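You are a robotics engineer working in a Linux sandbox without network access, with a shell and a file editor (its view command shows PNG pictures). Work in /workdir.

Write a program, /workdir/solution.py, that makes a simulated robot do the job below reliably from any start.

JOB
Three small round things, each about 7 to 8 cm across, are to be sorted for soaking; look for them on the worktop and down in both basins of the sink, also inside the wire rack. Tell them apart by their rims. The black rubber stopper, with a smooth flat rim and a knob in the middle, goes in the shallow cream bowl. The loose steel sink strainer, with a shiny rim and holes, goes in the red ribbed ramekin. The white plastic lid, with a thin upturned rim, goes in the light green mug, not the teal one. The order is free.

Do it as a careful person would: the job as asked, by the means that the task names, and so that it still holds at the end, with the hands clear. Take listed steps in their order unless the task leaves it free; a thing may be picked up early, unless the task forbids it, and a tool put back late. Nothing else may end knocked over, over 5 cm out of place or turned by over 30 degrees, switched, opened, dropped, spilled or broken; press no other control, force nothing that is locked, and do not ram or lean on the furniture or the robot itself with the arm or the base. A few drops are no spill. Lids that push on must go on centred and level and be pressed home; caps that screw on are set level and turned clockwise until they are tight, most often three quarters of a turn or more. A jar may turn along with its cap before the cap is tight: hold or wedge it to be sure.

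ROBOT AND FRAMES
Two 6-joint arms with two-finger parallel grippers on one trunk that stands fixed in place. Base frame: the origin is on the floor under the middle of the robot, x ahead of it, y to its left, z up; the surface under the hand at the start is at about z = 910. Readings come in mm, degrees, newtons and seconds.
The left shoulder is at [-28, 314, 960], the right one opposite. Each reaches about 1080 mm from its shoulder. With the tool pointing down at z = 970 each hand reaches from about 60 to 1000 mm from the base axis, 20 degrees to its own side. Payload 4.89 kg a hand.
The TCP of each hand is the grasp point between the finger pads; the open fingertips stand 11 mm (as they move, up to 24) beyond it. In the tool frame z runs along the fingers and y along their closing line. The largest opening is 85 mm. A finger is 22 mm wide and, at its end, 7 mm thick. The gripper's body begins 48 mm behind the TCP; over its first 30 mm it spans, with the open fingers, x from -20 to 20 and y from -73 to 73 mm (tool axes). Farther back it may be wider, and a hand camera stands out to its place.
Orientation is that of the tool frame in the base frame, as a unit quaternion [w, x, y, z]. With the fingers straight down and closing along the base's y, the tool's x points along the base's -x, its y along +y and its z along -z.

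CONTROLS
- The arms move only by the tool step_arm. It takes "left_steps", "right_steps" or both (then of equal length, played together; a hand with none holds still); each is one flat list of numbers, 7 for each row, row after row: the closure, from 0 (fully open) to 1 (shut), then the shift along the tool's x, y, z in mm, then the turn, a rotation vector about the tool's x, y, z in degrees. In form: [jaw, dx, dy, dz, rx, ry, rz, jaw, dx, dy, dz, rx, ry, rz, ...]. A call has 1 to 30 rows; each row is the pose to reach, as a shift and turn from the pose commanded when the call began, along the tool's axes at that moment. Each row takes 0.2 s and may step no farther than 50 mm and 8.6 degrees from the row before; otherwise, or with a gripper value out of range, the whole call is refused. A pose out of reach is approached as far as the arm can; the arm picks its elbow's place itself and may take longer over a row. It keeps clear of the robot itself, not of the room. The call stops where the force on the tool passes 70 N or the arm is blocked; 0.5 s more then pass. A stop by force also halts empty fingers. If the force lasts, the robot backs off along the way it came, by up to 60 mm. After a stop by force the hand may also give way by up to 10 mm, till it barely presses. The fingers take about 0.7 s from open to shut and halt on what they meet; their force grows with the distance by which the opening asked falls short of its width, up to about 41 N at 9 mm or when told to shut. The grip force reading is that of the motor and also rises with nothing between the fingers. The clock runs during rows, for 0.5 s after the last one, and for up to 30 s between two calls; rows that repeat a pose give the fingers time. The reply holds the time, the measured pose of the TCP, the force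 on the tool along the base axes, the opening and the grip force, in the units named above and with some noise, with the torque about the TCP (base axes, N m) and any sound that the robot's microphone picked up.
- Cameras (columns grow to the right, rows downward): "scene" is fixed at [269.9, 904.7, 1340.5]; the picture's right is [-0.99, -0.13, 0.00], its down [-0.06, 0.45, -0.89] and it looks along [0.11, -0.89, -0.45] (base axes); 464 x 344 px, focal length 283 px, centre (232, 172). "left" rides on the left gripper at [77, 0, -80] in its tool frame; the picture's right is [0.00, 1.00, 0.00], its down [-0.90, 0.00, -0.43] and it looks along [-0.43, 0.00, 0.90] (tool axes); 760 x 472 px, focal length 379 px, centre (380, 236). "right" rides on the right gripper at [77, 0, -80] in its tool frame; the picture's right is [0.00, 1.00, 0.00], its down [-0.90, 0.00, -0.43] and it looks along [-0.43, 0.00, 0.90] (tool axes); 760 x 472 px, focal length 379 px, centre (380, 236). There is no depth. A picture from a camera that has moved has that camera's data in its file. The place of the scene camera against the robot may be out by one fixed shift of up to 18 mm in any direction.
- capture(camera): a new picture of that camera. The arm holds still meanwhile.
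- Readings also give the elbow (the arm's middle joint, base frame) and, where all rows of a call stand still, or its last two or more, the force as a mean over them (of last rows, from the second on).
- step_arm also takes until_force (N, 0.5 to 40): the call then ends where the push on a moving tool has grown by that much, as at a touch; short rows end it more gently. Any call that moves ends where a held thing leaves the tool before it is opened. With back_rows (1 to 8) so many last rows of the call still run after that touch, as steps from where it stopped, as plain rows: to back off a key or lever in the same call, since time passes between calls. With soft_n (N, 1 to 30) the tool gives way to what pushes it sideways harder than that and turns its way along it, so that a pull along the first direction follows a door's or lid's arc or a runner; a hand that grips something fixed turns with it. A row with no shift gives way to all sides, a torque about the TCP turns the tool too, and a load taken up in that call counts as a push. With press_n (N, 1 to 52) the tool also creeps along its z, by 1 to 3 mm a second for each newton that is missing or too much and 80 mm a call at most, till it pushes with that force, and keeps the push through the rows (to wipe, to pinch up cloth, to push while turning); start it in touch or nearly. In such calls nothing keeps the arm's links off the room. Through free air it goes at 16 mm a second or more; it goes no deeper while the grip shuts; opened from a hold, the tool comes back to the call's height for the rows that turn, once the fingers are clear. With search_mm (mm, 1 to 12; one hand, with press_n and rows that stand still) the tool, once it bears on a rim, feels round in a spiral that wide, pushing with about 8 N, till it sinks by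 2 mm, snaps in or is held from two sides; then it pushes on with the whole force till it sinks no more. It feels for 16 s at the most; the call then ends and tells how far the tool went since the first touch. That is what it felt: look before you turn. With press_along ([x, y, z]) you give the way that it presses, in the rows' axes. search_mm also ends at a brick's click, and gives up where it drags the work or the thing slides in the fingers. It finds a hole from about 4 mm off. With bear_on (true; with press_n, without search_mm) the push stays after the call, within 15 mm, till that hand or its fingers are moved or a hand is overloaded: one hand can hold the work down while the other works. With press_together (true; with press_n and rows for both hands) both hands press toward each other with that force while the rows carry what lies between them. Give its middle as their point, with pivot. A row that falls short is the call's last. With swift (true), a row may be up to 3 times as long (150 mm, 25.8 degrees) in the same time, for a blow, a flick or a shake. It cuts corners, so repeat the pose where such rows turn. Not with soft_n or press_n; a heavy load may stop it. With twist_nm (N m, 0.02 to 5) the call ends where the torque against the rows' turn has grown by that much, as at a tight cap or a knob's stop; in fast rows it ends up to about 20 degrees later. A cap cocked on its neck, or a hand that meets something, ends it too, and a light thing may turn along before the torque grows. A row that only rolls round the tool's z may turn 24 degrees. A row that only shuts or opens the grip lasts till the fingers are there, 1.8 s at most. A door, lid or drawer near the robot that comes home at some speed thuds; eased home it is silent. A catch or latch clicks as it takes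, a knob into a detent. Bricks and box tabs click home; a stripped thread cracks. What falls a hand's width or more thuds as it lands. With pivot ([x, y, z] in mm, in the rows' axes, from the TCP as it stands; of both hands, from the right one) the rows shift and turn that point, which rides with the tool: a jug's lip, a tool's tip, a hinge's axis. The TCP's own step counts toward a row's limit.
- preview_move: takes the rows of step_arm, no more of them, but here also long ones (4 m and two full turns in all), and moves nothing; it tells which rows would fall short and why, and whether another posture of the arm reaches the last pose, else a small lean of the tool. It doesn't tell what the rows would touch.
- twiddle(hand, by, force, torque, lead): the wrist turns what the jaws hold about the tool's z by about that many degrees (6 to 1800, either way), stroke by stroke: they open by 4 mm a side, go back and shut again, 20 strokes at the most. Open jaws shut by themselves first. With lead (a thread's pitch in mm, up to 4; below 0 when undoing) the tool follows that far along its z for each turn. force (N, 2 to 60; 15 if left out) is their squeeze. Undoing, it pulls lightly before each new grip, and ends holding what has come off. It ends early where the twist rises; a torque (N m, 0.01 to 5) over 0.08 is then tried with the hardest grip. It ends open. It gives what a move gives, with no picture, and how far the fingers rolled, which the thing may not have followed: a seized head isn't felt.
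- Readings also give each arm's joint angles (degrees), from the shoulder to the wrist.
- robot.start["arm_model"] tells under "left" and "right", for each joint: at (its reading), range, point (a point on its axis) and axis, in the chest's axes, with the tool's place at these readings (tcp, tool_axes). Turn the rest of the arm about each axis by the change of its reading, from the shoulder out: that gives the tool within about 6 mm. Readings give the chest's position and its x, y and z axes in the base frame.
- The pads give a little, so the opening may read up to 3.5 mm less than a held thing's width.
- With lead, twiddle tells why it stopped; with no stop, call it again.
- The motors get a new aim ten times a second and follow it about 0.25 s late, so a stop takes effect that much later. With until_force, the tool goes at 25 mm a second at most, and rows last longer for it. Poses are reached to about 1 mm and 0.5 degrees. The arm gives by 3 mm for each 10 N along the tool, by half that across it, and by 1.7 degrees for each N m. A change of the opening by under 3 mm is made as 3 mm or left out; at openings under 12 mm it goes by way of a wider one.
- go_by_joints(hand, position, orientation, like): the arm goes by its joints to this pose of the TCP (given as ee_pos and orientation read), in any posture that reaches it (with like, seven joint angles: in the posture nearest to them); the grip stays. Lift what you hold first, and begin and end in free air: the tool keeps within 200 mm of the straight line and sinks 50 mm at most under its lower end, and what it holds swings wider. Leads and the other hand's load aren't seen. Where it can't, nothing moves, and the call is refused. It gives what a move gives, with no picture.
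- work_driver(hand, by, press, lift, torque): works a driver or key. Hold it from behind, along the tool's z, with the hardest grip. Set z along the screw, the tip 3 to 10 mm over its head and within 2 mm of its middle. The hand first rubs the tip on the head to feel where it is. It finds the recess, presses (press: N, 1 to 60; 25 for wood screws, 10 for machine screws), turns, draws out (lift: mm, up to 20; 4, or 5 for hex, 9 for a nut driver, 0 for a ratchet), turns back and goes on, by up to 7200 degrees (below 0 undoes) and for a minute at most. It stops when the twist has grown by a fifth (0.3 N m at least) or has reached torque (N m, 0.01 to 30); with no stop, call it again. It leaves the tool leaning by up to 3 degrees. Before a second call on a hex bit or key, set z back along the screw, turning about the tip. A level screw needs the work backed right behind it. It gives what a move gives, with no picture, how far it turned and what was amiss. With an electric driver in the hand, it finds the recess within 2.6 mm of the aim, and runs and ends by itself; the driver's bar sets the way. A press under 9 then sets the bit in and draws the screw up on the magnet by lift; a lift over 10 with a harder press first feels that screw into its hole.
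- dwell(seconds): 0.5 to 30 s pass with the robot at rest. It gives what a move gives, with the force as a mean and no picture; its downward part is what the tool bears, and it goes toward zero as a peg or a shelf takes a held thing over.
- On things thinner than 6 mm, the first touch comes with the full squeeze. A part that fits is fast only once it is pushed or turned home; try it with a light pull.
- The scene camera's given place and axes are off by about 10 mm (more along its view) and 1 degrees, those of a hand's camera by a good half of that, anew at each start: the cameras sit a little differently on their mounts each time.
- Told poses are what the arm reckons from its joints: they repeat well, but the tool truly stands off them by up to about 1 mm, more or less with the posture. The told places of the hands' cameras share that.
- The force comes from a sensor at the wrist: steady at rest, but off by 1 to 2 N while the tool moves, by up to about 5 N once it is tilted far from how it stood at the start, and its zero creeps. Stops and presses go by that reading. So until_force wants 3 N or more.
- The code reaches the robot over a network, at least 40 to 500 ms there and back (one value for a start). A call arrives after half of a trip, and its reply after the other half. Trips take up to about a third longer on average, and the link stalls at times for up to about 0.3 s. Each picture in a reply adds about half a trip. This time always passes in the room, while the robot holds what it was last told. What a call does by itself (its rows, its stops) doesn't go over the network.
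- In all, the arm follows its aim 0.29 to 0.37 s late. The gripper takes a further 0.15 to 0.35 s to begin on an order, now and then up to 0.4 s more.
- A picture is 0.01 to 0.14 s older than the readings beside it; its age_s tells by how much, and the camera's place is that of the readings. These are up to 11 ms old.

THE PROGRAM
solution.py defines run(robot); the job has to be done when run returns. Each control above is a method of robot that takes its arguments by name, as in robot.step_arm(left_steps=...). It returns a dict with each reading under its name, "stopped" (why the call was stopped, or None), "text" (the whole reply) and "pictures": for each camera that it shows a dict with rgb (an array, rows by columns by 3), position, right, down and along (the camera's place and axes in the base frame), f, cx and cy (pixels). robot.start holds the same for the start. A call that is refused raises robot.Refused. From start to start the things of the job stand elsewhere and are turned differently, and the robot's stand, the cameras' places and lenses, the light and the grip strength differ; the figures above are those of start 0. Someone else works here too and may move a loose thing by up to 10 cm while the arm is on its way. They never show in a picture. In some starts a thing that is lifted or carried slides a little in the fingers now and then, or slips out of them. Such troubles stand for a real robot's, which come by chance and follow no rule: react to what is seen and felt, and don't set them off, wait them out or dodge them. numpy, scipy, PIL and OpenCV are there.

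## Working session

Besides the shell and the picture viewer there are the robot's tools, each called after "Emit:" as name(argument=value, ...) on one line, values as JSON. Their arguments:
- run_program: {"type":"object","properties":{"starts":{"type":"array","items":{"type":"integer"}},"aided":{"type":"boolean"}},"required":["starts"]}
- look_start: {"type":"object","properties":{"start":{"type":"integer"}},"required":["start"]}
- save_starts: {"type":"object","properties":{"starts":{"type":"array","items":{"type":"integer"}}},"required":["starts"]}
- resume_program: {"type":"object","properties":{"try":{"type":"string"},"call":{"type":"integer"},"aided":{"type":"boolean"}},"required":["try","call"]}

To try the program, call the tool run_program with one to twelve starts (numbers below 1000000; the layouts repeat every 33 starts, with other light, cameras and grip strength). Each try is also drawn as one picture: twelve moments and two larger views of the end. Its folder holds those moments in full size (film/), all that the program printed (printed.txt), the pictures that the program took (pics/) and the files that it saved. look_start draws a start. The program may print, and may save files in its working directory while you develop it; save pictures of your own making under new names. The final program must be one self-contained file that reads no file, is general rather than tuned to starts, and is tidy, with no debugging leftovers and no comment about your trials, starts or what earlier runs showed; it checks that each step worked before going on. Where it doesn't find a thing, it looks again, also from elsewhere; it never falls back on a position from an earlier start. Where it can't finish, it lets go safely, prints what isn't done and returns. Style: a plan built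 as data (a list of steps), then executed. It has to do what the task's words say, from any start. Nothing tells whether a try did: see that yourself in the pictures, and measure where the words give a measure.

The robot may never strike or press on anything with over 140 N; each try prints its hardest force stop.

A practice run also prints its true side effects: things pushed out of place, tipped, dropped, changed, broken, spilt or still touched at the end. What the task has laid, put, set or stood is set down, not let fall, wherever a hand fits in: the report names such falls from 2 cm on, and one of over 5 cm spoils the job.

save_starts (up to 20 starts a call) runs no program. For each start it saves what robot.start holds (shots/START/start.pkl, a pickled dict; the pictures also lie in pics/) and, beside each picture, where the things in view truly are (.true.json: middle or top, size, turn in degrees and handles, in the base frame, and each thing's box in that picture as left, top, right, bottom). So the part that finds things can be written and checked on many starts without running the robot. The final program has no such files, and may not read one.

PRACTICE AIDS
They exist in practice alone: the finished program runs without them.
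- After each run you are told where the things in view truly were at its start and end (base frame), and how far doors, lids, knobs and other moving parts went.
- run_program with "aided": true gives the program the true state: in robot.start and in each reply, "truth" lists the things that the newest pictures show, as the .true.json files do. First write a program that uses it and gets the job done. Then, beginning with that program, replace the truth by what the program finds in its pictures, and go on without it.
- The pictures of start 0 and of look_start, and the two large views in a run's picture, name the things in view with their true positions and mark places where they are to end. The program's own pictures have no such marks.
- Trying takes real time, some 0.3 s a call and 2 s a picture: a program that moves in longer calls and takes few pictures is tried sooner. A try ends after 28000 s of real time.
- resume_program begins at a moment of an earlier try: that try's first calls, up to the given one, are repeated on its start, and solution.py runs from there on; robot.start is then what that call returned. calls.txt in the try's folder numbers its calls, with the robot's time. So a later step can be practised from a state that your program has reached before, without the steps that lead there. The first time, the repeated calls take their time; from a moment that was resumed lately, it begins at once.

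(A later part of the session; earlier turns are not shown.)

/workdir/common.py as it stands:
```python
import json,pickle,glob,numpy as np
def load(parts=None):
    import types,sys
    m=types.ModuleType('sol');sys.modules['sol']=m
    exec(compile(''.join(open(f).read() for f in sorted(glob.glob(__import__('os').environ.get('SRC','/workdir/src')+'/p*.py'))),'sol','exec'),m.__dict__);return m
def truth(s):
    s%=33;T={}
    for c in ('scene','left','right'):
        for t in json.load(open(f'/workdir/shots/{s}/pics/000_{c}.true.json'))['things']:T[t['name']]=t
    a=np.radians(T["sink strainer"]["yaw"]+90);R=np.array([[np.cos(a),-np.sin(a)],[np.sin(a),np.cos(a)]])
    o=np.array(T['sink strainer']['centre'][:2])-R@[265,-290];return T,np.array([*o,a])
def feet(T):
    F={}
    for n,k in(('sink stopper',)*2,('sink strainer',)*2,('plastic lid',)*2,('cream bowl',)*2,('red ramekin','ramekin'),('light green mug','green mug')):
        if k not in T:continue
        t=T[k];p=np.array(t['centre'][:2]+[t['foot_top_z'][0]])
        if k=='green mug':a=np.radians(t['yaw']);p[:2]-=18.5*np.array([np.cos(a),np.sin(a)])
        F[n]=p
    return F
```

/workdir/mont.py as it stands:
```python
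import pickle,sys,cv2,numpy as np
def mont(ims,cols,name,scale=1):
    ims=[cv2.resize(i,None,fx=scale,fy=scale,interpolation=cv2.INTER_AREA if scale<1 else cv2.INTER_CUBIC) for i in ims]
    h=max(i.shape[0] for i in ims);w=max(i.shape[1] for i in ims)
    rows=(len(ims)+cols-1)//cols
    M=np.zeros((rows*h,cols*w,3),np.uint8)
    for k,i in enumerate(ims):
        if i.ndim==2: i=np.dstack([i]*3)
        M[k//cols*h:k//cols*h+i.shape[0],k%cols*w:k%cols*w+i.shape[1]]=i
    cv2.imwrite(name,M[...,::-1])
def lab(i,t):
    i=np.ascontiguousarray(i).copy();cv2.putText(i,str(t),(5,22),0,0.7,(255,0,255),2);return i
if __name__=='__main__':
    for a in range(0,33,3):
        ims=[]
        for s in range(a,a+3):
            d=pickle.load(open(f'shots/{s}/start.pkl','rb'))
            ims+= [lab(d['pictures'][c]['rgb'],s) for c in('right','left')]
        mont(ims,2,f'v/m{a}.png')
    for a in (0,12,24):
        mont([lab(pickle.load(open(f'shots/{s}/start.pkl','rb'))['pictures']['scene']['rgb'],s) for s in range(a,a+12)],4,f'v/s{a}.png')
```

View /workdir/v/a.png

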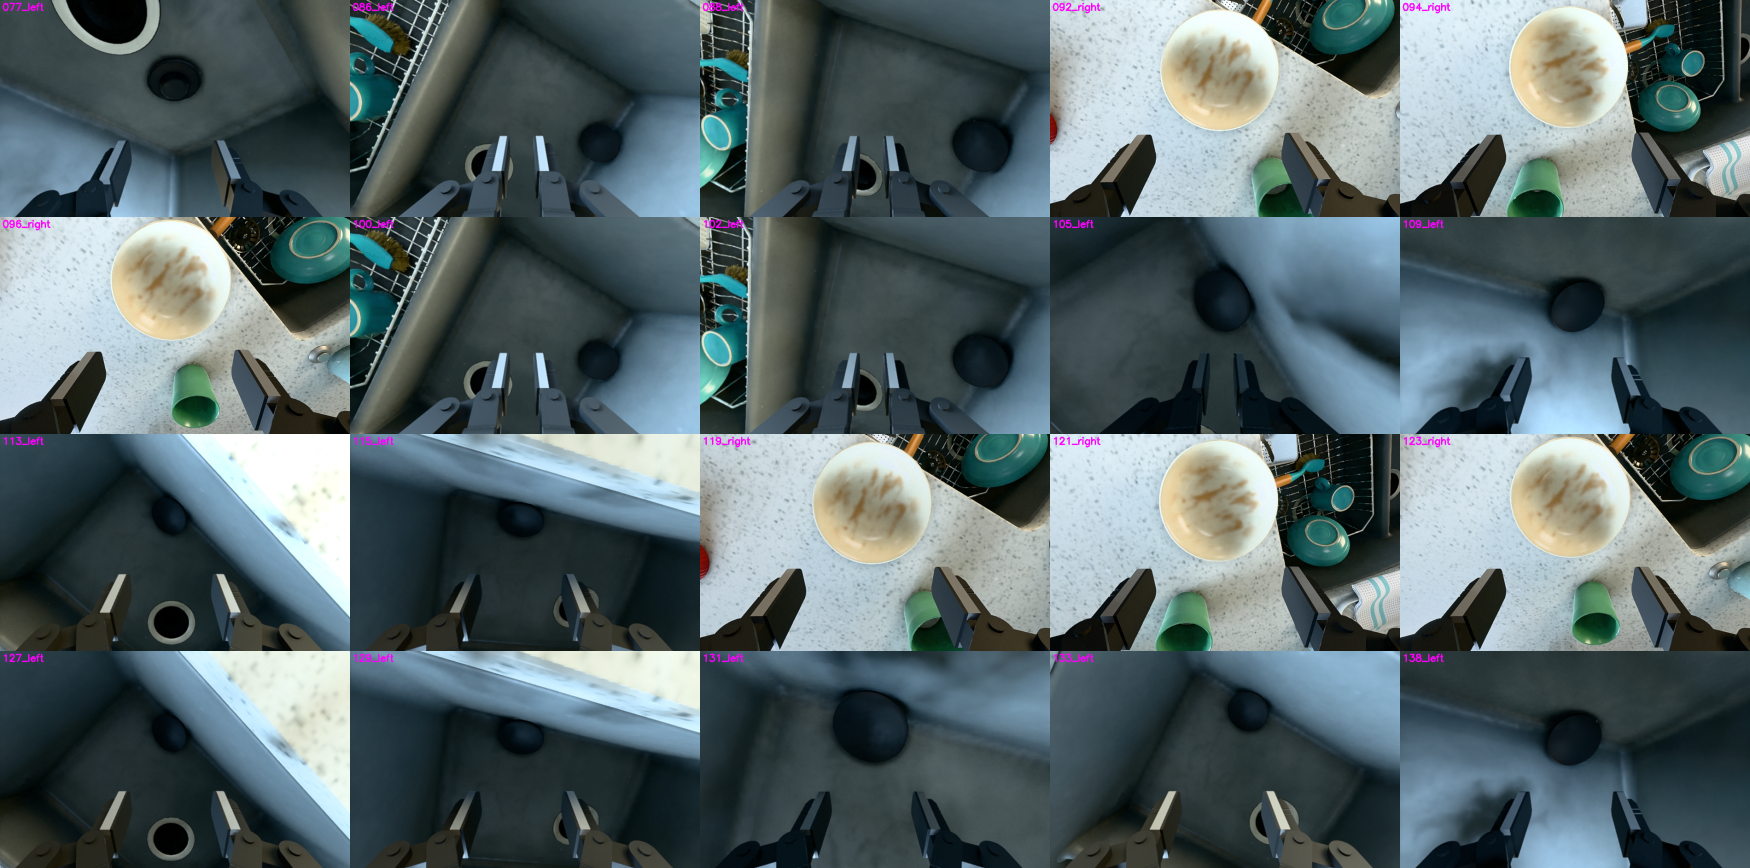

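```bash
cd /workdir && cat src/p2_view.py src/p3_detect.py
```

```text
# ---------------------------------------------------------------- pictures

class View:
    """A picture with its camera; a hand's picture knows what the hand itself hides."""

    def __init__(self, picture, arm=None):
        self.rgb, self.arm = picture["rgb"], arm
        self.focal = picture["f"]
        self.centre = np.array([picture["cx"], picture["cy"]]) - 0.5
        self.told_place = np.array(picture["position"], float)
        told = np.column_stack([picture["right"], picture["down"], picture["along"]])
        self.told_axes = Rotation.from_matrix(told).as_matrix()
        if arm:
            self.tcp, self.tool, self.gap, self.hold = arm.tcp, arm.axes, arm.gap, arm.hold

    def camera(self, mount=None):
        if mount is None:
            mount = self.arm.mount if self.arm else np.zeros(6)
        twist = Rotation.from_rotvec(mount[3:], degrees=True).as_matrix()
        return self.told_place + self.told_axes @ mount[:3], self.told_axes @ twist

    def project(self, points):
        place, axes = self.camera()
        rel = (points - place) @ axes
        return self.centre + self.focal * rel[..., :2] / np.maximum(rel[..., 2:], 1)

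    def on_plane(self, pixels, z, mount=None):
        place, axes = self.camera(mount)
        rays = np.column_stack([(pixels - self.centre) / self.focal, np.ones(len(pixels))]) @ axes.T
        return place + rays * (z - place[2]) / rays[:, 2:]

    def unhidden(self, with_load=False):
        """The pixels that show neither the fingers nor what they hold."""
        mask = np.ones(self.rgb.shape[:2], np.uint8)
        if not self.arm:
            return mask
        pad = 1.5 if self.arm.mount.any() else 10
        tip, half = finger_reach(self.gap), self.gap / 2
        sections = [(11, half, half + 8, tip), (11, half, half + 15, tip - 7),
                    (12, half, half + 16, tip - 36), (15, half - 1, half + 35, tip - 46),
                    (19, max(half - 22, 0), 76, -60)]
        solids = [np.array([(sx * (x + pad), side * y, z + pad) for x, y0, y1, z in pair
                            for sx in (-1, 1) for y in (y0 - pad, y1 + pad)])
                  for pair in zip(sections, sections[1:]) for side in (-1, 1)]
        if self.hold and not with_load:
            rim = circle(self.hold.thing.radius + 4, 24)
            body = np.vstack([rim - 4 * UP, rim + self.hold.thing.height * UP])
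            solids.append(self.hold.foot + body @ self.hold.axes.T)
        for solid in solids:
            pixels = np.clip(self.project(self.tcp + solid @ self.tool.T), -3000, 3000)
            cv2.fillConvexPoly(mask, cv2.convexHull(pixels.astype(np.int32)), 0)
        return mask

    def sample(self, points, with_load=False):
        """The colours at a grid of points, and which of them are in sight."""
        pixels = np.clip(self.project(points), -9, 9999).astype(np.float32)
        colour = cv2.remap(self.rgb, pixels, None, cv2.INTER_CUBIC, borderMode=cv2.BORDER_REPLICATE)
        seen = cv2.remap(self.unhidden(with_load), pixels, None, cv2.INTER_NEAREST)
        return colour.astype(np.float32), seen > 0


def level_grid(a_range, b_range, z, step):
    a, b = np.meshgrid(np.arange(*a_range, step), np.arange(*b_range, step), indexing="ij")
    return np.dstack([a, b, np.full(a.shape, z)]).astype(float)


def blur(image, sigma):
    return cv2.GaussianBlur(image, (0, 0), sigma)


def slide(image, kernel):
    return cv2.filter2D(image.astype(np.float32), -1, kernel.astype(np.float32),
                        borderType=cv2.BORDER_CONSTANT)


def peak(score):
    """The row and column of a map's highest point, to a fraction of a cell."""
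    i, j = np.unravel_index(np.argmax(score), score.shape)
    padded = np.pad(score, 1, mode="edge")
    lines = padded[i:i + 3, j + 1], padded[i + 1, j:j + 3]
    return np.array([i, j]) + [0.5 * (a - c) / min(a - 2 * b + c, -1e-9) for a, b, c in lines]


def worktop_inset(local):
    """How far places in the sink's frame lie inside the worktop's edges."""
    a, b = local[..., 0], local[..., 1]
    hole = corner_distance(abs(a - SINK_LENGTH / 2) - SINK_LENGTH / 2, abs(b) - SINK_HALF_WIDTH)
    return np.minimum(hole, a - WORKTOP_FRONT)


def spot_sink(views):
    """The sink's rough pose: where a dark opening of its size lies in a bright worktop."""
    step = 10
    grid = level_grid((-600, 1800), (-1300, 1900), WORKTOP, step)
    evidence = np.zeros(grid.shape[:2], np.float32)
    for view in views:
        colour, seen = view.sample(grid)
        seen &= norm(grid - view.told_place) < 1400
        level = np.log(colour.min(-1) + 10)
        evidence += seen * np.clip(3 * (level - np.percentile(level[seen], 90) + 0.5), -1, 1)
    offsets = level_grid((-700, 701), (-700, 701), 0, step)
    middle, best = np.array([SINK_LENGTH / 2, 0, 0]), (-np.inf, None)
    for yaw in np.radians(np.arange(-75, 76, 2.5)):
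        local = offsets @ turn_z(yaw) + middle
        a, b = local[..., 0], abs(local[..., 1])
        around = (a > WORKTOP_FRONT) & (a < SINK_LENGTH) & (b < SINK_HALF_WIDTH + 120)
        score = slide(evidence, around * np.where(worktop_inset(local) > 0, 1.0, -0.6))
        if score.max() > best[0]:
            origin = grid[0, 0] + np.append(peak(score) * step, 0) - turn_z(yaw) @ middle
            best = score.max(), (origin[0], origin[1], yaw)
    return np.array(best[1])


def fit_sink(views, rough):
    """Refine the sink's pose on the bright worktop's edges: in front, and round the sink."""
    edge = [(0, b, -1, 0) for b in range(-350, 351, 10)]    # a place, and the way into the worktop
    edge += [(a, -SINK_HALF_WIDTH, 0, -1) for a in range(40, int(SINK_LENGTH) - 40, 5)]
    edge += [(WORKTOP_FRONT, b, 1, 0) for b in range(-1000, 351, 15)]
    edge = np.array(edge, float)
    edge, inward = np.pad(edge[:, :2], ((0, 0), (0, 1))), np.pad(edge[:, 2:], ((0, 0), (0, 1)))
    images = [(view, np.log(blur(view.rgb.min(-1).astype(np.float32), 1) + 10), view.unhidden())
              for view in views]
    scale = np.array([1, 1, 500])

    def mismatch(x, width):
        axes = turn_z(x[2] / scale[2])
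        rim, normal = edge @ axes.T + [x[0], x[1], 0], inward @ axes.T
        total = np.sum((x - rough * scale) ** 2) / 800
        for view, level, mask in images:
            face_seen = dot(view.camera()[0] - rim, normal) < 0
            line = rim + np.where(face_seen, WORKTOP_UNDERSIDE, WORKTOP)[:, None] * UP
            steps = np.array([-1, -0.6, -0.2, 0.2, 0.6, 1])[:, None, None] * width
            pixels = np.clip(view.project(line + steps * normal), -9, 9999).astype(np.float32)
            values = cv2.remap(level, pixels, None, cv2.INTER_LINEAR)
            seen = cv2.remap(mask, pixels, None, cv2.INTER_NEAREST).all(0)
            total -= np.sum(seen * np.tanh(values[3:].mean(0) - values[:3].mean(0)))
        return total

    def refined(x):
        for width in (40, 15, 6):
            simplex = x + np.vstack([np.zeros(3), np.eye(3) * width / 2])
            x = optimize.minimize(mismatch, x, (width,), "Nelder-Mead",
                                  options={"initial_simplex": simplex, "xatol": 0.2, "fatol": 0.2}).x
        return x

    guesses = rough * scale + level_grid((-120, 121), (-120, 121), 0, 20).reshape(-1, 3) @ turn_z(rough[2]).T
    guesses = [rough * scale, *sorted(guesses, key=lambda x: mismatch(x, 30))[:4]]
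    return min(map(refined, guesses), key=lambda x: mismatch(x, 6)) / scale


def speckle_matches(views, room, reach):
    """Pixels in pairs of views that show the same speckles of the worktop."""
    half = 22
    local = level_grid((WORKTOP_FRONT, 460), (-1050, 0), WORKTOP, 1)
    grid, flats = room.to_base(local), []
    for view in views:
        colour, seen = view.sample(grid)
        level = np.log(colour.mean(-1) + 20)
        usable = seen & (worktop_inset(local) > 12) & (norm(grid - view.camera()[0]) < 650)
        flats.append((view, np.clip(blur(level, 1.2) - blur(level, 4), -0.04, 0.04),
                      ndimage.minimum_filter(usable, 2 * half + 9)))
    border, matches = half + reach, []
    for (one, flat_1, ok_1), (two, flat_2, ok_2) in itertools.combinations(flats, 2):
        found = []
        for i in range(border, grid.shape[0] - border, 36):
            for j in range(border, grid.shape[1] - border, 36):
                if not (ok_1[i, j] and ok_2[i, j]):
                    continue
                patch = flat_1[i - half:i + half + 1, j - half:j + half + 1]
                area = flat_2[i - border:i + border + 1, j - border:j + border + 1]
                score = cv2.matchTemplate(area, patch, cv2.TM_CCOEFF_NORMED)
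                if score.max() > 0.6:
                    shift = room.axes @ np.append(peak(score) - reach, 0)
                    found.append((one.project(grid[i, j]), two.project(grid[i, j] + shift)))
        if len(found) >= 5:
            matches.append((one, two, *np.swapaxes(found, 0, 1)))
    return matches


def fit_mount(arm, views, room):
    """Correct the hand camera's mount so that its views of the worktop agree; True if they do."""
    for reach, scales in ((30, (6, 2, 0.7)), (5, (0.4,))):
        matches = speckle_matches(views, room, reach)
        if len(matches) < 3:
            return False

        def errors(mount):
            gaps = [one.on_plane(p, WORKTOP, mount) - two.on_plane(q, WORKTOP, mount)
                    for one, two, p, q in matches]
            return np.concatenate([np.vstack(gaps)[:, :2].ravel(), mount / [30, 30, 30, 3, 3, 3]])

        for scale in scales:
            arm.mount = optimize.least_squares(errors, arm.mount, loss="cauchy", f_scale=scale).x
    return np.sum(abs(errors(arm.mount)) < 0.6) > max(100, 0.5 * len(errors(arm.mount)))


# ---------------------------------------------------------------- finding round things

RED, YELLOW, GREEN = (1, -1.6, 0.6), (0, 1, -1), (-0.5, 1, -0.5)


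def ramp(value, low, high):
    return np.clip((value - low) / (high - low), 0, 1)


def in_sight(room, view, local):
    """Which points, in the sink's frame, are near enough and not hidden by the worktop or a dish."""
    eye, top = room.to_sink(view.camera()[0]), local[..., 2].max()
    seen = norm(local - eye) < 750

    def crossing(z):
        return local + (z - local[..., 2:]) / (eye[2] - local[..., 2:]) * (eye - local)

    for z in (WORKTOP, WORKTOP_UNDERSIDE):
        if top < WORKTOP_UNDERSIDE and eye[2] > z:
            a, b, _ = np.moveaxis(crossing(z), -1, 0)
            seen &= (a > 0) & (a < SINK_LENGTH) & (abs(b) < SINK_HALF_WIDTH)
    for dish, foot in room.places.items():
        mouth = room.to_sink(foot) + dish.height * UP
        if isinstance(dish, Dish) and WORKTOP <= top < mouth[2] - 8:
            seen &= norm(crossing(mouth[2]) - mouth) > dish.radius + 4
    return seen


def levels(view, room, local):
    """The log of the colours at a grid of points, with the worktop's as zero; and which are seen."""
    colour, seen = view.sample(room.to_base(local))
    return np.log((colour + 8) / (view.arm.white + 8)), seen & in_sight(room, view, local)


def edges(level):
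    """The strength and twice the direction of the edge at each cell, as one complex number."""
    down, across = np.gradient(blur(level, 0.8), axis=(0, 1))
    return (dot(down, down) - dot(across, across) + 2j * dot(down, across)) / 3


class Place:
    """What a view shows in level rings round a place where a round thing may stand."""

    def __init__(self, view, room, foot):
        self.view, self.room, self.foot = view, room, foot

    def rings(self, inner, outer, z, count=96):
        radii = np.arange(inner, outer + 0.5)[:, None, None]
        return levels(self.view, self.room, self.room.to_sink(self.foot) + radii * circle(1, count) + z * UP)

    def shades(self, inner, outer, z):
        level, seen = self.rings(inner, outer, z)
        return level[seen] if seen.any() else np.full((1, 3), np.nan)

    def grey(self, inner, outer, z, percent=50):
        return np.percentile(self.shades(inner, outer, z).mean(1), percent)

    def tint(self, weights, inner, outer, z, percent=50):
        return np.percentile(self.shades(inner, outer, z) @ weights, percent)

    def colourful(self, inner, outer, z):
        return np.ptp(np.median(self.shades(inner, outer, z), 0))

    def edge_band(self, inner, outer, z):
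        level, seen = self.rings(inner - 2, outer + 2, z, int(np.pi * (inner + outer)))
        return edges(level)[2:-2][seen[2:-2]]

    def roundness(self, inner, outer, z, faint):
        """1 where edges in a band run round the place, -1 where they run out from it."""
        edge = self.edge_band(inner, outer, z)
        return np.sum(edge.real / (abs(edge) + faint ** 2)) / max(len(edge), 1)

    def roughness(self, inner, outer, z, percent):
        return np.percentile(np.sqrt(abs(np.append(self.edge_band(inner, outer, z), 0))), percent)

    def speckles(self, radius, z):
        """How strong the fine detail within a disc is."""
        grid = level_grid((-radius - 7, radius + 8), (-radius - 7, radius + 8), z, 1)
        level, seen = levels(self.view, self.room, self.room.to_sink(self.foot) + grid)
        light, disc = np.exp(level.mean(-1)), seen & (norm(grid[..., :2]) <= radius)
        return np.median(abs(blur(light, 0.8) - blur(light, 2.5))[disc]) if disc.any() else np.nan

    def spokes(self, count, inner, outer, z):
        """How much of the shading round a band repeats so many times."""
        level, seen = self.rings(inner, outer, z, 8 * count)
        grey = level.mean(-1)
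        detail = np.clip(grey - ndimage.uniform_filter1d(grey, 8, mode="wrap"), -0.2, 0.2) * seen
        waves = (detail * np.exp(0.25j * np.pi * np.arange(8 * count))).reshape(len(grey), 8, -1)
        return abs(waves.sum((0, 2))).sum() / (abs(detail).sum() + 0.01 * seen.size)


def is_lid(place):
    """A white disc without speckles; a shadow may cross it, dim it or tint it."""
    grey = place.grey(0, 24, 7)
    contrast = grey - place.grey(36, 46, 0)
    white = ramp(grey + contrast, -1.0, -0.6) * ramp(contrast, -0.07, 0)
    return white * ramp(place.speckles(21, 7), 0.01, 0.005) * ramp(place.colourful(0, 24, 7), 0.56, 0.4)


def may_be_drain(place, within=16):
    """On the basin's floor, and either at the drain's place or within a bright ring."""
    a, b, z = place.room.to_sink(place.foot)
    ringed = place.grey(45, 53, 0) > place.grey(59, 67, 0) + 0.2
    return z < RACK_FLOOR - 1 and (ringed or np.hypot(a - DRAIN[0], b - DRAIN[1]) < within)


def is_stopper(place):
    """A black disc with a smooth rim and nothing shiny; only its knob tells it from the drain."""
    grey, round_about = place.grey(22, 38, 6), place.grey(45, 53, 0)
    black = ramp(grey, -1.0, -1.4) * ramp(grey - round_about, -0.1, -0.35)
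    black *= ramp(place.tint(GREEN, 28, 38, 6), 0.32, 0.22) * ramp(place.colourful(0, 36, 6), 1.1, 0.8)
    matt = ramp(max(place.grey(24, 36, 6, 85), place.grey(0, 5, 26, 75)) - grey, 1.1, 0.75)
    knob = place.roundness(18, 20, 24, 0.02)
    return black * matt * (ramp(knob, 0.38, 0.5) if may_be_drain(place) else 0.6 + 0.4 * ramp(knob, 0.05, 0.3))


def is_upturned_stopper(place):
    """A plain dark disc."""
    grey = place.grey(10, 37, 24)
    dark = ramp(grey, -0.7, -1.1) * ramp(grey - place.grey(45, 53, 24), -0.1, -0.35)
    plain = ramp(place.roughness(6, 35, 24, 95) * np.exp(grey), 0.025, 0.014)
    return dark * plain * ramp(place.colourful(0, 36, 24), 0.85, 0.6) * (not may_be_drain(place, 35))


def is_strainer(place):
    """A ring of slots round a dark floor with a shiny pin."""
    slots = ramp(max(place.spokes(16, 26, 31, 9), place.spokes(16, 29, 34, 13)), 0.24, 0.4)
    pin = ramp(place.grey(0, 5, 28, 75) - place.grey(9, 17, 8, 70), 0.3, 0.8)
    return slots * pin * ramp(place.tint(RED, 20, 38, 15, 75), 0.6, 0.3)


def is_bowl(place):
    """Cream right up to its rim."""
    cream = ramp(place.tint(YELLOW, 55, 82, 42) - place.tint(YELLOW, 94, 104, 42, 30), 0.03, 0.08)
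    return cream * ramp(place.grey(55, 82, 42, 25), -1.2, -0.8)


def is_ramekin(place):
    """Red at its rim and not within."""
    rim, within = place.tint(RED, 42, 47, 45, 92), place.tint(RED, 30, 38, 45, 90)
    return ramp(rim, 0.15, 0.35) * ramp(within, 0.65, 0.4)


def is_mug(place):
    """Green inside; in teal, blue is as strong as green."""
    green = min(place.tint((-1, 1, 0), 32, 40, 89, 25), 2 * place.tint(YELLOW, 32, 40, 89, 25))
    return ramp(green, 0.05, 0.25)


@dataclass(frozen=True)
class Sign:
    """How an item is known: by a round rim, and by a test of what lies within it."""
    radius: float
    rise: float
    faint: float       # edges weaker than this hardly count
    test: object
    least: float       # the score that it takes to be sure


SIGNS = {LID: Sign(31, 7, 0.008, is_lid, 0.45), STOPPER: Sign(41, 6, 0.02, is_stopper, 0.42),
         STRAINER: Sign(40, 23, 0.03, is_strainer, 0.33), BOWL: Sign(88, 42, 0.008, is_bowl, 0.35),
         RAMEKIN: Sign(44, 45, 0.02, is_ramekin, 0.3), MUG: Sign(41.5, 89, 0.015, is_mug, 0.36),
         UPTURNED_STOPPER: Sign(40.5, 23, 0.02, is_upturned_stopper, 0.42)}
ZONES = {WORKTOP: ((WORKTOP_FRONT, 600), (-1250, 700)),
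         BASIN_FLOOR: ((40, SINK_LENGTH - 40), (40, SINK_HALF_WIDTH - 40)),
         RACK_FLOOR: ((40, SINK_LENGTH - 40), (40 - SINK_HALF_WIDTH, -40))}
# The dishes out of which the fingers can take a thing.
OPEN_DISHES = {LID: [BOWL], STOPPER: [BOWL], STRAINER: [BOWL, RAMEKIN]}


def visible_part(view, room, floor, a_range, b_range):
    """The ranges cut down to what the view shows of a floor; None if it shows none of it."""
    local = level_grid(a_range, b_range, floor + 20, 10)
    if not local.size:
        return None
    seen = view.sample(room.to_base(local))[1] & in_sight(room, view, local)
    places = local[seen & ((worktop_inset(local) > 0) == (floor >= WORKTOP))]
    return [(column.min() - 10, column.max() + 10) for column in places.T[:2]] if len(places) else None


def rims(sign, view, room, floor, a_range, b_range, count=12):
    """The places on a floor that best show a rim of the sign's size, each with its score."""
    pad = int(sign.radius) + 3
    local = level_grid(*np.add([a_range, b_range], [-pad, pad]), floor + sign.rise, 1)
    level, seen = levels(view, room, local)
    edge = edges(level)
    edge *= seen / (abs(edge) / 2 + blur(abs(edge), 3) + sign.faint ** 2)
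    offset = np.add.outer(np.arange(-pad, pad + 1), 1j * np.arange(-pad, pad + 1))
    ring = ramp(abs(abs(offset) - sign.radius), 2, 1)
    ring = ring / ring.sum() * np.exp(2j * np.angle(offset))
    fit = slide(edge.real, ring.real) + slide(edge.imag, ring.imag)
    fit = (fit / np.sqrt(np.maximum(slide(seen, abs(ring)), 0.4)))[pad:-pad, pad:-pad]
    for _ in range(count):
        score, cell = fit.max(), peak(fit)
        if score < 0.15:
            return
        foot = np.array([a_range[0] + cell[0], b_range[0] + cell[1], floor])
        cv2.circle(fit, (round(cell[1]), round(cell[0])), 12, 0, -1)
        if (worktop_inset(foot) > 0) == (floor >= WORKTOP):
            yield score, room.to_base(foot)


def zones(item, room):
    """Where an item may stand: floors with their ranges, and the room that may hide it there."""
    for floor, ranges in ZONES.items():
        if isinstance(item, Thing) or floor == WORKTOP:
            yield floor, ranges, room.without(item)
    for dish in OPEN_DISHES.get(item, []):
        if dish in room.places:
            play = dish.radius - item.radius + 5
            ranges = [(middle - play, middle + play) for middle in room.to_sink(room.places[dish])[:2]]
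            yield WORKTOP + dish.seat_z, ranges, room.without(dish)


def detect(item, view, whole_room, near=None, within=0):
    """The best score for the item in a view, and its foot.

    With near, only places round it count, and that place itself is believed more readily.
    """
    best = 0.0, None
    for floor, ranges, room in zones(item, whole_room):
        if near is not None:
            ranges = [(max(low, middle - within), min(high, middle + within))
                      for (low, high), middle in zip(ranges, room.to_sink(near))]
        ranges = visible_part(view, room, floor, *ranges)
        for score, foot in rims(SIGNS[item], view, room, floor, *ranges) if ranges else []:
            if near is not None and norm(foot - near) < 10:
                score *= 1.7
            if score > best[0] and not room.kept_out(foot + 10 * UP):
                score *= np.nan_to_num(SIGNS[item].test(Place(view, room, foot)))
                best = max(best, (score, foot), key=lambda found: found[0])
    return best


def is_turned_over(item, view, room):
    """Whether a close view of a thing looks much more like its other side."""
    if item not in TURNED_OVER:
        return False
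    own, other = (detect(form, view, room, room.places[item], 15)[0] for form in (item, TURNED_OVER[item]))
    return other > max(1.6 * own, 0.8)


def spot_handle(view, room):
    """The direction of the mug's green handle in a view from above; None unless it is clear."""
    foot, ways = room.places[MUG], circle(1, 120)
    loop = circle(22, 16)[[-2, -1, 0, 1, 2, 3], None] + [55, 50, 0]    # outward and upward
    offsets = loop[..., :1] * ways + loop[..., 1:2] * UP
    level, seen = levels(view, room.without(MUG), room.to_sink(foot + offsets))
    rays = view.camera()[0] - foot - offsets
    low, high = (offsets + rays * (z - offsets[..., 2:]) / rays[..., 2:] - z * UP for z in (0, MUG.height))
    seen &= capsule_distance(np.zeros(3), low, high, MUG.radius + 3) > 0    # not in line with the mug itself
    green = ramp(np.median(seen * (level @ GREEN), 0), 0.2, 0.3)
    way = green @ ways
    return way / norm(way) if norm(way) > max(0.9 * green.sum(), 0.5) else None


def worktop_colour(views, room):
    local = level_grid((WORKTOP_FRONT + 15, 400), (-1000, -400), WORKTOP, 5)
    samples = [view.sample(room.to_base(local)) for view in views]
    return np.median(np.vstack([colour[seen] for colour, seen in samples]), 0)


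def is_bare(spot, views):
    """Whether the views that show a spot on the worktop show nothing but worktop round it."""
    grid = level_grid((-60, 61), (-60, 61), 0, 2)
    disc, plain = norm(grid) < 52, []
    for view in views:
        colour, seen = view.sample(spot + grid)
        if seen[disc].all():
            plain.append(np.ptp(np.log(blur(colour, 3)[disc] + 8), axis=0).max() < 0.22)
    return bool(plain) and np.mean(plain) > 0.5


# The least contrast of a thing in its dish, over the middle of the floor or along one streak
# (as when it stands on edge). The lid is pale on a dark floor, the others are dark.
CONTRASTS = {LID: (0.62, 1.45), STOPPER: (-1.5, -1.5), UPTURNED_STOPPER: (-1.5, -1.5), STRAINER: (-1.1, -1.1)}


def inside_contrast(thing, dish, view, room):
    """How clearly a dish's floor shows the thing's shade; 1 or more is a yes."""
    middle, reach = room.to_sink(room.places[dish]), dish.radius - 6
    grid = level_grid((-reach, reach), (-reach, reach), 15, 1)
    level, seen = levels(view, room.without(dish), middle + grid)
    eye, out = room.to_sink(view.camera()[0]) - middle, norm(grid[..., :2])
    mouth = grid + (eye - grid) * (dish.height - 15) / (eye[2] - 15)
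    seen &= (norm(mouth[..., :2]) < reach) & (out < reach)
    if not seen[out < 24].any():
        return 0.0
    for_patch, for_streak = np.abs(CONTRASTS[thing])
    shade = blur(level.mean(-1), 1.5) * np.sign(CONTRASTS[thing][0])
    shade -= np.percentile(shade[seen], 4)
    floor = np.where(seen & (out < reach - 6), shade, 0).astype(np.float32)
    ends = np.rint(20 + circle(19, 24)[:, :2]).astype(int).tolist()
    lines = [cv2.line(np.zeros((41, 41), np.uint8), ends[i], ends[i + 12], 1) for i in range(12)]
    streak = max(cv2.erode(floor, line, borderValue=0).max() for line in lines)
    return max(np.percentile(shade[seen & (out < 24)], 30) / for_patch, streak / for_streak)


def carve_rack(views, room, skip):
    """A distance grid of the rack's load: cells that look coloured or bright from all sides."""
    local = Room.GRID_CORNER + Room.CELL * np.moveaxis(np.indices(Room.GRID_SHAPE), 0, -1)
    local = local.reshape(Room.GRID_SHAPE[0], -1, 3)
    tallest = RACK_TOP + np.clip(80 + 0.75 * outside_rack(local), 5, 80)    # tall things lean on the rim
    solid = (local[..., 2] < tallest) & (room.furniture_distance(room.to_base(local)) > 8)
    for foot in skip:
        solid &= norm(local[..., :2] - room.to_sink(foot)[:2]) > 46
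    floor = level_grid((60, 400), (-330, -50), RACK_FLOOR, 4)
    for view in views:
        colour, seen = view.sample(room.to_base(floor))
        if np.mean(seen & in_sight(room, view, floor)) < 0.6:
            continue
        grey = colour[seen & (colour.max(-1) < np.percentile(colour[seen].max(-1), 60))].mean(0)
        level = np.log((blur(view.rgb.astype(np.float32), 1) + 12) / (grey + 12))
        full = (np.ptp(level, axis=-1) > 0.5) | (level.min(-1) > 1.0)
        full = ndimage.binary_opening(ndimage.binary_closing(full), iterations=2)
        empty = (~full & (view.unhidden() > 0)).astype(np.uint8)
        empty[:4] = empty[-4:] = empty[:, :4] = empty[:, -4:] = 0
        pixels = view.project(room.to_base(local)).astype(np.float32)
        looked_through = cv2.remap(empty, pixels, None, cv2.INTER_NEAREST) > 0
        solid &= ~(looked_through & in_sight(room, view, local))
    solid = ndimage.binary_opening(solid.reshape(Room.GRID_SHAPE))
    outside, inside = ndimage.distance_transform_edt(~solid), ndimage.distance_transform_edt(solid)
    return Room.CELL * np.where(solid, 0.5 - inside, outside - 0.5)
```

```bash
cd /workdir && cat build.sh; ls; ls dev; ls runs | grep -E "4130|6085|4016|7004"; cat dev/devhook*.py 2>/dev/null | head -80
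```

```text
#!/bin/bash
cd /workdir; cat src/p*.py > solution.py
case $1 in dev) cat dev/wrap.py >> solution.py; echo "USE_TRUTH = False; DROPS = ${2:-None}" >> solution.py;; esac
python3 -m py_compile solution.py
H.npy
__pycache__
ba.py
ba2.py
build.sh
cache
cal0.pkl
cand.out
cand.py
common.py
crops.py
cy.txt
d1.py
d2.py
d3.py
d4.py
dev
ends.py
endv.py
ev.pkl
ev.py
ev.txt
f0.out
f0b.out
f0c.out
f1.out
f1.txt
f1b.out
f1c.out
f2.txt
fake.py
feat.py
fv.py
g1.py
g2.py
g3.py
g4.py
g5.py
g6.py
g7.py
g8.py
g9.py
geo.py
hd.py
hd2.pkl
hd2.py
hd3.py
ins.py
ins2.py
ins3.py
ins4.pkl
ins4.py
lg.py
lidf.pkl
lidf.py
lidg.py
lidp.py
lidq.py
lidr.pkl
lidr.py
lids.py
lidv.py
light.pkl
light.py
lm.py
m10.py
m2.py
m3.py
m4.py
m5.py
m6.py
m7.py
m8.py
m9.py
mont.py
mug.pk
mv.py
oldroutes
pics
pr.py
prof.py
pv.py
rack.npy
ram.pk
replay.py
rm.py
rm2.py
routes0.pkl
routes16.pkl
rp.py
rp2.py
runs
rz.py
shots
sk.py
sk2.py
solution.py
src
start0
stf.pkl
stf.py
stg.py
t1.py
t2.py
t3.py
t5.py
t6.py
t7.py
tab.py
tab2.py
topmap.py
up.pkl
up.py
ur.py
v
weak.py
wh.py
base.py
beside.py
e1.py
e2.py
solution_v024.py
src_v024
src_v025
src_v027
src_v030
src_v040
src_v043
wrap.py
027_start4016
029_start4130
039_start6085
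041_start7004
```

```bash
cd /workdir && cat dev/wrap.py; echo ------; cat replay.py; echo ------; cat rp2.py; echo -----; cat fake.py; echo ----; cat dev/beside.py | head -60
```

```text
# ================================================================ practice wrapper
import pickle as _pickle, time as _time
_run = run
_NAMES = {"upturned sink stopper": "sink stopper", "sink stopper": "sink stopper", "sink strainer": "sink strainer", "plastic lid": "plastic lid", "cream bowl": "cream bowl", "red ramekin": "ramekin", "light green mug": "green mug"}
_T, _LOG, _S, _V = {}, [], {}, {}
import builtins as _b


def print(*a):
    with open("trace.txt", "a") as f:
        _b.print(*a, file=f)
    t = str(a[0])
    if t[0] not in " [" and " is in the " not in t and "dropped" not in t:
        _b.print(t[:110])


def _foot(item):
    t = _T.get(_NAMES[item.name])
    if t is None:
        return None
    p = np.array(list(t["centre"][:2]) + [t["foot_top_z"][0]], float)
    if item is MUG:
        a = np.radians(t["yaw"]); p[:2] -= 18.5 * np.array([np.cos(a), np.sin(a)])
    return p


class _Robot:
    def __init__(s, r):
        s.r, s.start, s.Refused, s.n, s.last = r, r.start, r.Refused, 0, r.start
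        for t in r.start.get("truth") or []:
            _T[t["name"]] = t

    def __getattr__(s, name):
        def call(**k):
            r = getattr(s.r, name)(**k); s.n += 1; s.last = {**s.last, **r}
            for t in r.get("truth") or []:
                _T[t["name"]] = t
            if r.get("stopped") and "as much as was asked" not in r["stopped"]:
                print("   call", s.n, "STOPPED", r["stopped"], r["left_finger_gap"], r["right_finger_gap"])
            return r
        return call


def run(robot):
    global detect, inside_contrast
    np.set_printoptions(precision=1, suppress=True, linewidth=200)
    rb = _Robot(robot)
    look = Body.look

    def logged(self, arm):
        import inspect
        v = look(self, arm); _S["b"] = self
        st = [f for f in inspect.stack(0)[1:7]]
        _LOG.append(dict(pic=rb.last["pictures"][arm.name], hand=arm.name, tcp=arm.tcp, axes=arm.axes, gap=arm.gap, call=rb.n,
                         hold=arm.hold and (arm.hold.thing.name, arm.hold.foot, arm.hold.axes), truth=rb.last.get("truth"),
                         stack=[f.function for f in st], places={i.name: p for i, p in self.room.places.items()}))
        v.index = len(_LOG) - 1
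        if arm.hold and rb.last.get("truth"):
            t = _T[_NAMES[arm.hold.thing.name]]; h = arm.hold
            mid = arm.tcp + arm.axes @ (h.foot + h.axes[:, 2] * h.thing.height / 2)
            print("      in hand off", (np.array(t["centre"]) - mid) @ arm.axes, "tilt", t.get("tilt"), "model", round(float(np.degrees(np.arccos(min(1, arm.axes[2] @ h.axes[:, 2])))), 1))
        return v
    Body.look = logged
    real = detect

    def det(item, view, room, near=None, within=0):
        if USE_TRUTH:
            p = _foot(item)
            if p is None:
                return 0, None
            p[2] = room.zone_floor(p)
            return 1, p
        sc, p = real(item, view, room, near, within)
        if near is not None or sc >= SIGNS[item].least:
            t = _foot(item)
            print(f"      pic {view.index} {item.name} {sc:.2f}", p, "" if t is None or p is None else f"err {p - t} at {room.to_sink(t).round()} tilt {_T[_NAMES[item.name]].get('tilt')}")
        return sc, p
    detect = det
    inside = inside_contrast

    def ins(thing, dish, view, room):
        t = _foot(thing) is not None and _foot(dish) is not None and norm((_foot(thing) - _foot(dish))[:2]) < dish.radius - 10
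        r = inside(thing, dish, view, room)
        print("      inside", thing.name, round(float(r), 2), "truth", t)
        if _T:
            _V[thing.name] = (bool(t), round(float(r), 1), _T.get(_NAMES[thing.name], {}).get("tilt"))
        return r
    inside_contrast = ins
    for name in ("calibrate", "place_sink", "survey", "map_room", "search", "look_for", "choose_leg", "take", "let_go", "put_in", "put_down", "lies_in", "feel_towards", "set_gap", "clear_hands"):
        def wrap(name=name, f=getattr(Sorter, name)):
            def g(self, *a, **k):
                t, r = _time.process_time(), "raised"
                try:
                    r = f(self, *a, **k)
                    return r
                finally:
                    arm = a[0] if a and isinstance(a[0], Arm) else None
                    x = ""
                    if arm: x = f"{arm.name} tcp {arm.tcp} lean {lean_of(arm.axes):.0f} gap {arm.gap} F {rb.last[arm.name + '_wrist_force']}"
                    if name == "feel_towards": x += f" aim {a[1]}"
                    if name == "calibrate": x = self.arms[k["hand"]].mount
                    if name == "place_sink": x = self.room.sink * [1, 1, 57.3]
                    if name == "choose_leg" and r != "raised": r = (r[0].name, r[1])
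                    print(f"[{rb.n} t{rb.last['time']:.0f} cpu{_time.process_time() - t:.0f}] {name}", [i.name for i in a if isinstance(i, (Thing, Dish))], x, "" if r is None else f"-> {r}")
            return g
        setattr(Sorter, name, wrap())
    if DROPS:
        global ATTEMPTS
        ATTEMPTS = 16
        play, left, rng = Body.play, dict(zip((LID, STOPPER, STRAINER), DROPS)), np.random.default_rng()

        def dropping(self, arm, poses, **o):
            k = rng.geometric(1 / 22) - 1
            if not (arm.hold and not o and left.get(arm.hold.thing) and k < len(poses)):
                return play(self, arm, poses, **o)
            h, self.CALL_ROWS = arm.hold, 20
            left[h.thing] -= 1
            if k > 12:
                play(self, arm, poses[:k - 8]); poses, k = poses[k - 8:], 8
            part, rows = (poses + poses[-1:] * 6)[:k + 6], []
            for n, (tcp, axes) in enumerate(part):
                rows += [arm.closure if n < k else max(0, 1 - (h.thing.width + 12) / 85), *((tcp - arm.tcp) @ arm.axes), *Rotation.from_matrix(arm.axes.T @ axes).as_rotvec(degrees=True)]
            arm.read(self.robot.step_arm(**{arm.name + "_steps": list(map(float, rows))}))
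            del self.CALL_ROWS
            arm.hold, arm.closure = None, rows[-7]
            print("  DROP", h.thing.name, self.room.to_sink(part[k + 2][0] + part[k + 2][1] @ h.foot).round())
            raise Lost(h.thing, arm.tcp + arm.axes @ h.foot, "dropped")
        Body.play = dropping
    try:
        _run(rb)
    finally:
        _b.print(list(_V.values()))
        b = _S.get("b") or Body(robot)
        for e in _LOG:
            e["pic"] = dict(e["pic"], rgb=cv2.imencode(".png", e["pic"]["rgb"])[1])
        _pickle.dump(dict(log=_LOG, mount={h: a.mount for h, a in b.arms.items()}, sink=b.room.sink, rack=None if b.room.rack_load is None else b.room.rack_load.astype(np.float16),
                          start={k: v for k, v in robot.start.items() if k != "pictures"}), open("log.pkl", "wb"))
------
# replays the survey of an unaided try from its pictures
from common import *
import sys,time
from PIL import Image
from scipy.spatial.transform import Rotation as Ro
S=load();np.set_printoptions(precision=1,suppress=True)
class Rp:
    class Refused(Exception):pass
    def __init__(s,run,st):
        s.start=pickle.load(open(f'shots/{st}/start.pkl','rb'));s.s=dict(s.start);s.P=sorted(glob.glob(f'runs/{run}/pics/*.png'))[3:]
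    def pose(s,h):
        q=s.s[h+'_orientation'];return np.array(s.s[h+'_ee_pos'],float),Ro.from_quat(list(q[1:])+[q[0]]).as_matrix()
    def step_arm(s,left_steps=None,right_steps=None):
        h='left' if left_steps else 'right';r=np.array(left_steps or right_steps).reshape(-1,7)
        p,R=s.pose(h);p=p+R@r[-1,1:4];R=R@Ro.from_rotvec(r[-1,4:],degrees=True).as_matrix();q=Ro.from_matrix(R).as_quat()
        s.s[h+'_ee_pos']=p;s.s[h+'_orientation']=[q[3],*q[:3]];s.s['stopped']=None;return s.s
    def capture(s,camera):
        f=s.P.pop(0);d=json.load(open(f[:-3]+'json'));d['rgb']=np.array(Image.open(f).convert('RGB'));p,R=s.pose(camera)
        print('   pic',f[-14:],'cam off',np.array(d['position'])-(p+R@[77,0,-80]))
        return {'pictures':{camera:d}}
if __name__=='__main__':
    run=sys.argv[1];st=int(run.split('start')[1]);T,k=truth(st);print('true',k*[1,1,57.3])
    so=S.Sorter(Rp(run,st));pr=S.plan_route
    def plan_route(arm,goal,room):
        r=pr(arm,goal,room);P=np.vstack([np.linspace(a,b,40) for a,b in zip([arm.posture]+r,r)])
        tr=room.without(None);tr.set_sink(k);c=arm.clearance(P,tr,arm.gap);i=c.argmin()
        print('   route',arm.name,len(r),'own',arm.clearance(P,room,arm.gap).min().round(),'true',c.min().round(),'at',tr.to_sink(arm.chain(P[i])[1]),np.degrees(P[i]));return r
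    S.plan_route=plan_route
    for step,a in S.PLAN[:6]:
        getattr(so,step)(**a);print(step,so.room.sink*[1,1,57.3],'tap err',(so.room.to_base([303,54,0])-[*k[:2],0])@S.turn_z(k[2])-[303,54,0])
------
import pickle,glob,numpy as np,cv2,sys
R=sum([pickle.load(open(f,'rb')) for f in glob.glob('routes*.pkl')],[])
sc=.24;px=lambda p:(int((480-p[1])*sc),int((480-p[0])*sc));T=[];stat={}
for st in sorted({r[0] for r in R}):
    im=np.full((150,350,3),235,np.uint8);cv2.rectangle(im,px((460,390)),px((0,-390)),(170,170,170),-1);cv2.line(im,px((0,0)),px((460,0)),(90,90,90));cv2.line(im,px((-122,450)),px((-122,-1200)),(0,0,0))
    rs=[r for r in R if r[0]==st]
    for p,rad in rs[0][3]:cv2.circle(im,px(p),int(rad*sc),(0,0,0))
    for r in rs:
        P=r[2];L=np.linalg.norm(np.diff(P,axis=0),axis=1);h=P[1:,2]-910;on=(P[1:,0]<0)|(abs(P[1:,1])>390)
        stat.setdefault(r[1],[]).append([L.sum(),(L*on*h).sum(),(L*on).sum(),(L*(h>100)).sum(),(L*~on*(P[1:,1]<30)).sum(),P[:,2].max()-910])
        for a,b in zip(P,P[1:]):
            z=b[2]-910;cv2.line(im,px(a),px(b),(120,0,120) if z<0 else (0,150,0) if z<70 else (220,120,0) if z<105 else (0,0,230),1,cv2.LINE_AA)
    cv2.putText(im,str(st),(2,12),0,.45,(200,0,200));T.append(im)
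n=len(T)
for k,v in stat.items():
    v=np.array(v);s=v.sum(0);print(k,'len',int(s[0]/n),'mean h on top',int(s[1]/s[2]),'len>100',int(s[3]/n),'over rack',int(s[4]/n),'max h',int(v[:,5].max()))
T+=[T[0]*0]*(-len(T)%5);cv2.imwrite('v/a.png',np.vstack([np.hstack(T[i:i+5]) for i in range(0,len(T),5)]))
-----
# kinematic stand-in for planner tests
from common import *
import sys,time
from scipy.spatial.transform import Rotation as Ro
S=load()
class Fake:
    class Refused(Exception):pass
    def __init__(s,st):
        s.start=pickle.load(open(f'shots/{st}/start.pkl','rb'));s.s=dict(s.start);T,s.k=truth(st);s.F=feet(T);s.held={};s.t=0;s.calls=0;s.pics=0
    def pose(s,h):
        q=s.s[h+'_orientation'];return np.array(s.s[h+'_ee_pos'],float),Ro.from_quat(list(q[1:])+[q[0]]).as_matrix()
    def step_arm(s,left_steps=None,right_steps=None,until_force=None):
        h='left' if left_steps else 'right';r=np.array(left_steps or right_steps).reshape(-1,7);assert len(r)<=30
        d=np.diff(np.vstack([np.zeros(7),r]),axis=0);assert S.norm(d[:,1:4]).max()<50 and S.norm(d[:,4:]).max()<8.6,d
        p,R=s.pose(h);p=p+R@r[-1,1:4];R=R@Ro.from_rotvec(r[-1,4:],degrees=True).as_matrix();q=Ro.from_matrix(R).as_quat()
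        s.s[h+'_ee_pos']=p;s.s[h+'_orientation']=[q[3],*q[:3]];g=85*(1-r[-1,0]);s.t+=len(r)*.2+.8;s.calls+=1
        if h in s.held:
            t,f=s.held[h];s.F[t.name]=p+R@f
            if g>t.width:
                del s.held[h]
                if s.F[t.name][2]<910:s.F[t.name][2]=910
        else:
            for t in(S.LID,S.STOPPER,S.STRAINER):
                if S.norm(p-s.F[t.name]-[0,0,20])<35 and g<t.width:s.held[h]=t,R.T@(s.F[t.name]-p)
        s.s[h+'_finger_gap']=s.held[h][0].width if h in s.held else g;s.s['stopped']=None
        if until_force==3.5:s.s['stopped']='touch';s.s[h+'_ee_pos']=p+[0,0,14];s.F[s.held[h][0].name]+=[0,0,14]
        return s.s
    def capture(s,camera):
        s.pics+=1;return s.s
def go(st):
    f=Fake(st)
    S.fit_mount=lambda *a:True;S.fit_sink=lambda *a:f.k;S.carve_rack=lambda *a:np.load('rack.npy')
    def det(item,view,room,near=None,within=0):
        p=f.F[item.name].copy();p[2]=room.zone_floor(p);return 1,p
    S.is_turned_over=lambda *a:False;S.spot_handle=lambda *a:None;S.detect=det;S.inside_contrast=lambda t,d,*a:2*(S.norm((f.F[t.name]-f.F[d.name])[:2])<15);S.worktop_colour=lambda *a:1
    def bare(p,v):
        l=(p-[*f.k[:2],0])@S.turn_z(f.k[2]);return S.norm(l[:2]-[278,-1113])>160 and l[1]<400
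    S.is_bare=bare
    o=[]
    lg=S.Sorter.let_go;tk=S.Sorter.take
    def let_go(self,arm,reach,*a):o.append(f"put[{reach.cost:.0f} lean {S.lean_of(reach.axes):.0f}]");return lg(self,arm,reach,*a)
    def take(self,arm,thing,*a):
        tk(self,arm,thing,*a);o.append(f"| {thing.name.split()[1]} {arm.name[0]} lean {S.lean_of(arm.axes):.0f}")
    S.Sorter.let_go=let_go;S.Sorter.take=take
    t=time.time();S.print=lambda *a:(print('   !'+str(a[0]),flush=True) if ' is in ' not in str(a[0]) else 0)
    S.run(f);S.Sorter.let_go=lg;S.Sorter.take=tk
    print(st,f'cpu {time.time()-t:.0f} sim {f.t:.0f} calls {f.calls} pics {f.pics}',*o,flush=True)
pr=S.plan_route;R=[]
def plan_route(arm,goal,room):
    r=pr(arm,goal,room)
    if arm.hold:
        P=np.vstack([np.linspace(a,b,20) for a,b in zip([arm.posture]+r,r)]);_,t,ax=arm.chain(P);R.append((CUR,arm.hold.thing.name,room.to_sink(t+ax@arm.hold.foot),[(room.to_sink(p),i.radius) for i,p in room.places.items()]))
    return r
S.plan_route=plan_route
for st in sys.argv[1:]:
    CUR=int(st);go(CUR)
pickle.dump(R,open(f'routes{sys.argv[1]}.pkl','wb'))
----


PLAN[:] = [s for s in PLAN if not (s[0]=="sort" and s[1]["thing"] is not LID) and s[0]!="review"]
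_put_in, _left, _rng = Sorter.put_in, [2], np.random.default_rng()


def _beside(self, arm, dish):
    if not _left[0]:
        return _put_in(self, arm, dish)
    _left[0] -= 1
    yaw = np.radians(_T["green mug"]["yaw"])
    for _ in range(60):
        a = yaw + _rng.uniform(0.8, 2 * np.pi - 0.8)
        spot = _foot(MUG) * [1, 1, 0] + [0, 0, WORKTOP + 4] + _rng.uniform(77, 84) * np.array([np.cos(a), np.sin(a), 0])
        if worktop_inset(self.room.to_sink(spot)) < 40 or any(norm((spot - p)[:2]) < i.radius + 36 for i, p in self.room.places.items() if i is not MUG):
            continue
        self.room.handle_way = np.array([np.cos(yaw), np.sin(yaw), 0])
        for up in (0, 25, 60):
            try:
                reach = plan_release(arm, self.room, spot + up * UP, False)
                self.go_to(arm, reach.tcp + reach.way_out, reach.axes)
            except NoWay:
                continue
            self.go_straight(arm, reach.tcp, None, 10)
            arm.hold = None
            self.set_gap(arm, 72)
            self.go_straight(arm, reach.tcp + reach.way_out, None, 15)
            self.room.handle_way = None
            print("BESIDE", round(np.degrees(a - yaw)), up)
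            raise Lost(LID, spot, "dropped")
    return _put_in(self, arm, dish)


Sorter.put_in = _beside
```

```bash
cd /workdir && python3 - <<'E'
import cv2,numpy as np,glob
from PIL import Image
from mont import *
ims=[]
for n in ['088_left','105_left','109_left','115_left','131_left','138_left']:
    im=np.array(Image.open(f'runs/044_start9023/pics/{n}.png').convert('RGB')).astype(np.float32)/255
    im=(np.clip(im*1.6,0,1)**0.6*255).astype(np.uint8)
    ims.append(lab(np.ascontiguousarray(im),n))
mont(ims,3,'v/a.png',0.8)
E
ls runs/029_start4130 | head; tail -5 runs/029_start4130/printed.txt; grep -n -i "slip" runs/029_start4130/trace.txt | head
```

```text
calls.txt
film
film.png
log.pkl
pics
printed.txt
solution.py
trace.txt
the upturned sink stopper would not go in
the left camera cannot get a view of that place
sort: the sink stopper is nowhere to be seen
the sink stopper is NOT in the cream bowl
[(True, 1.5, 0), (False, 0.5, 150), (False, 0.6, 150), (True, 1.9, 0)]
```

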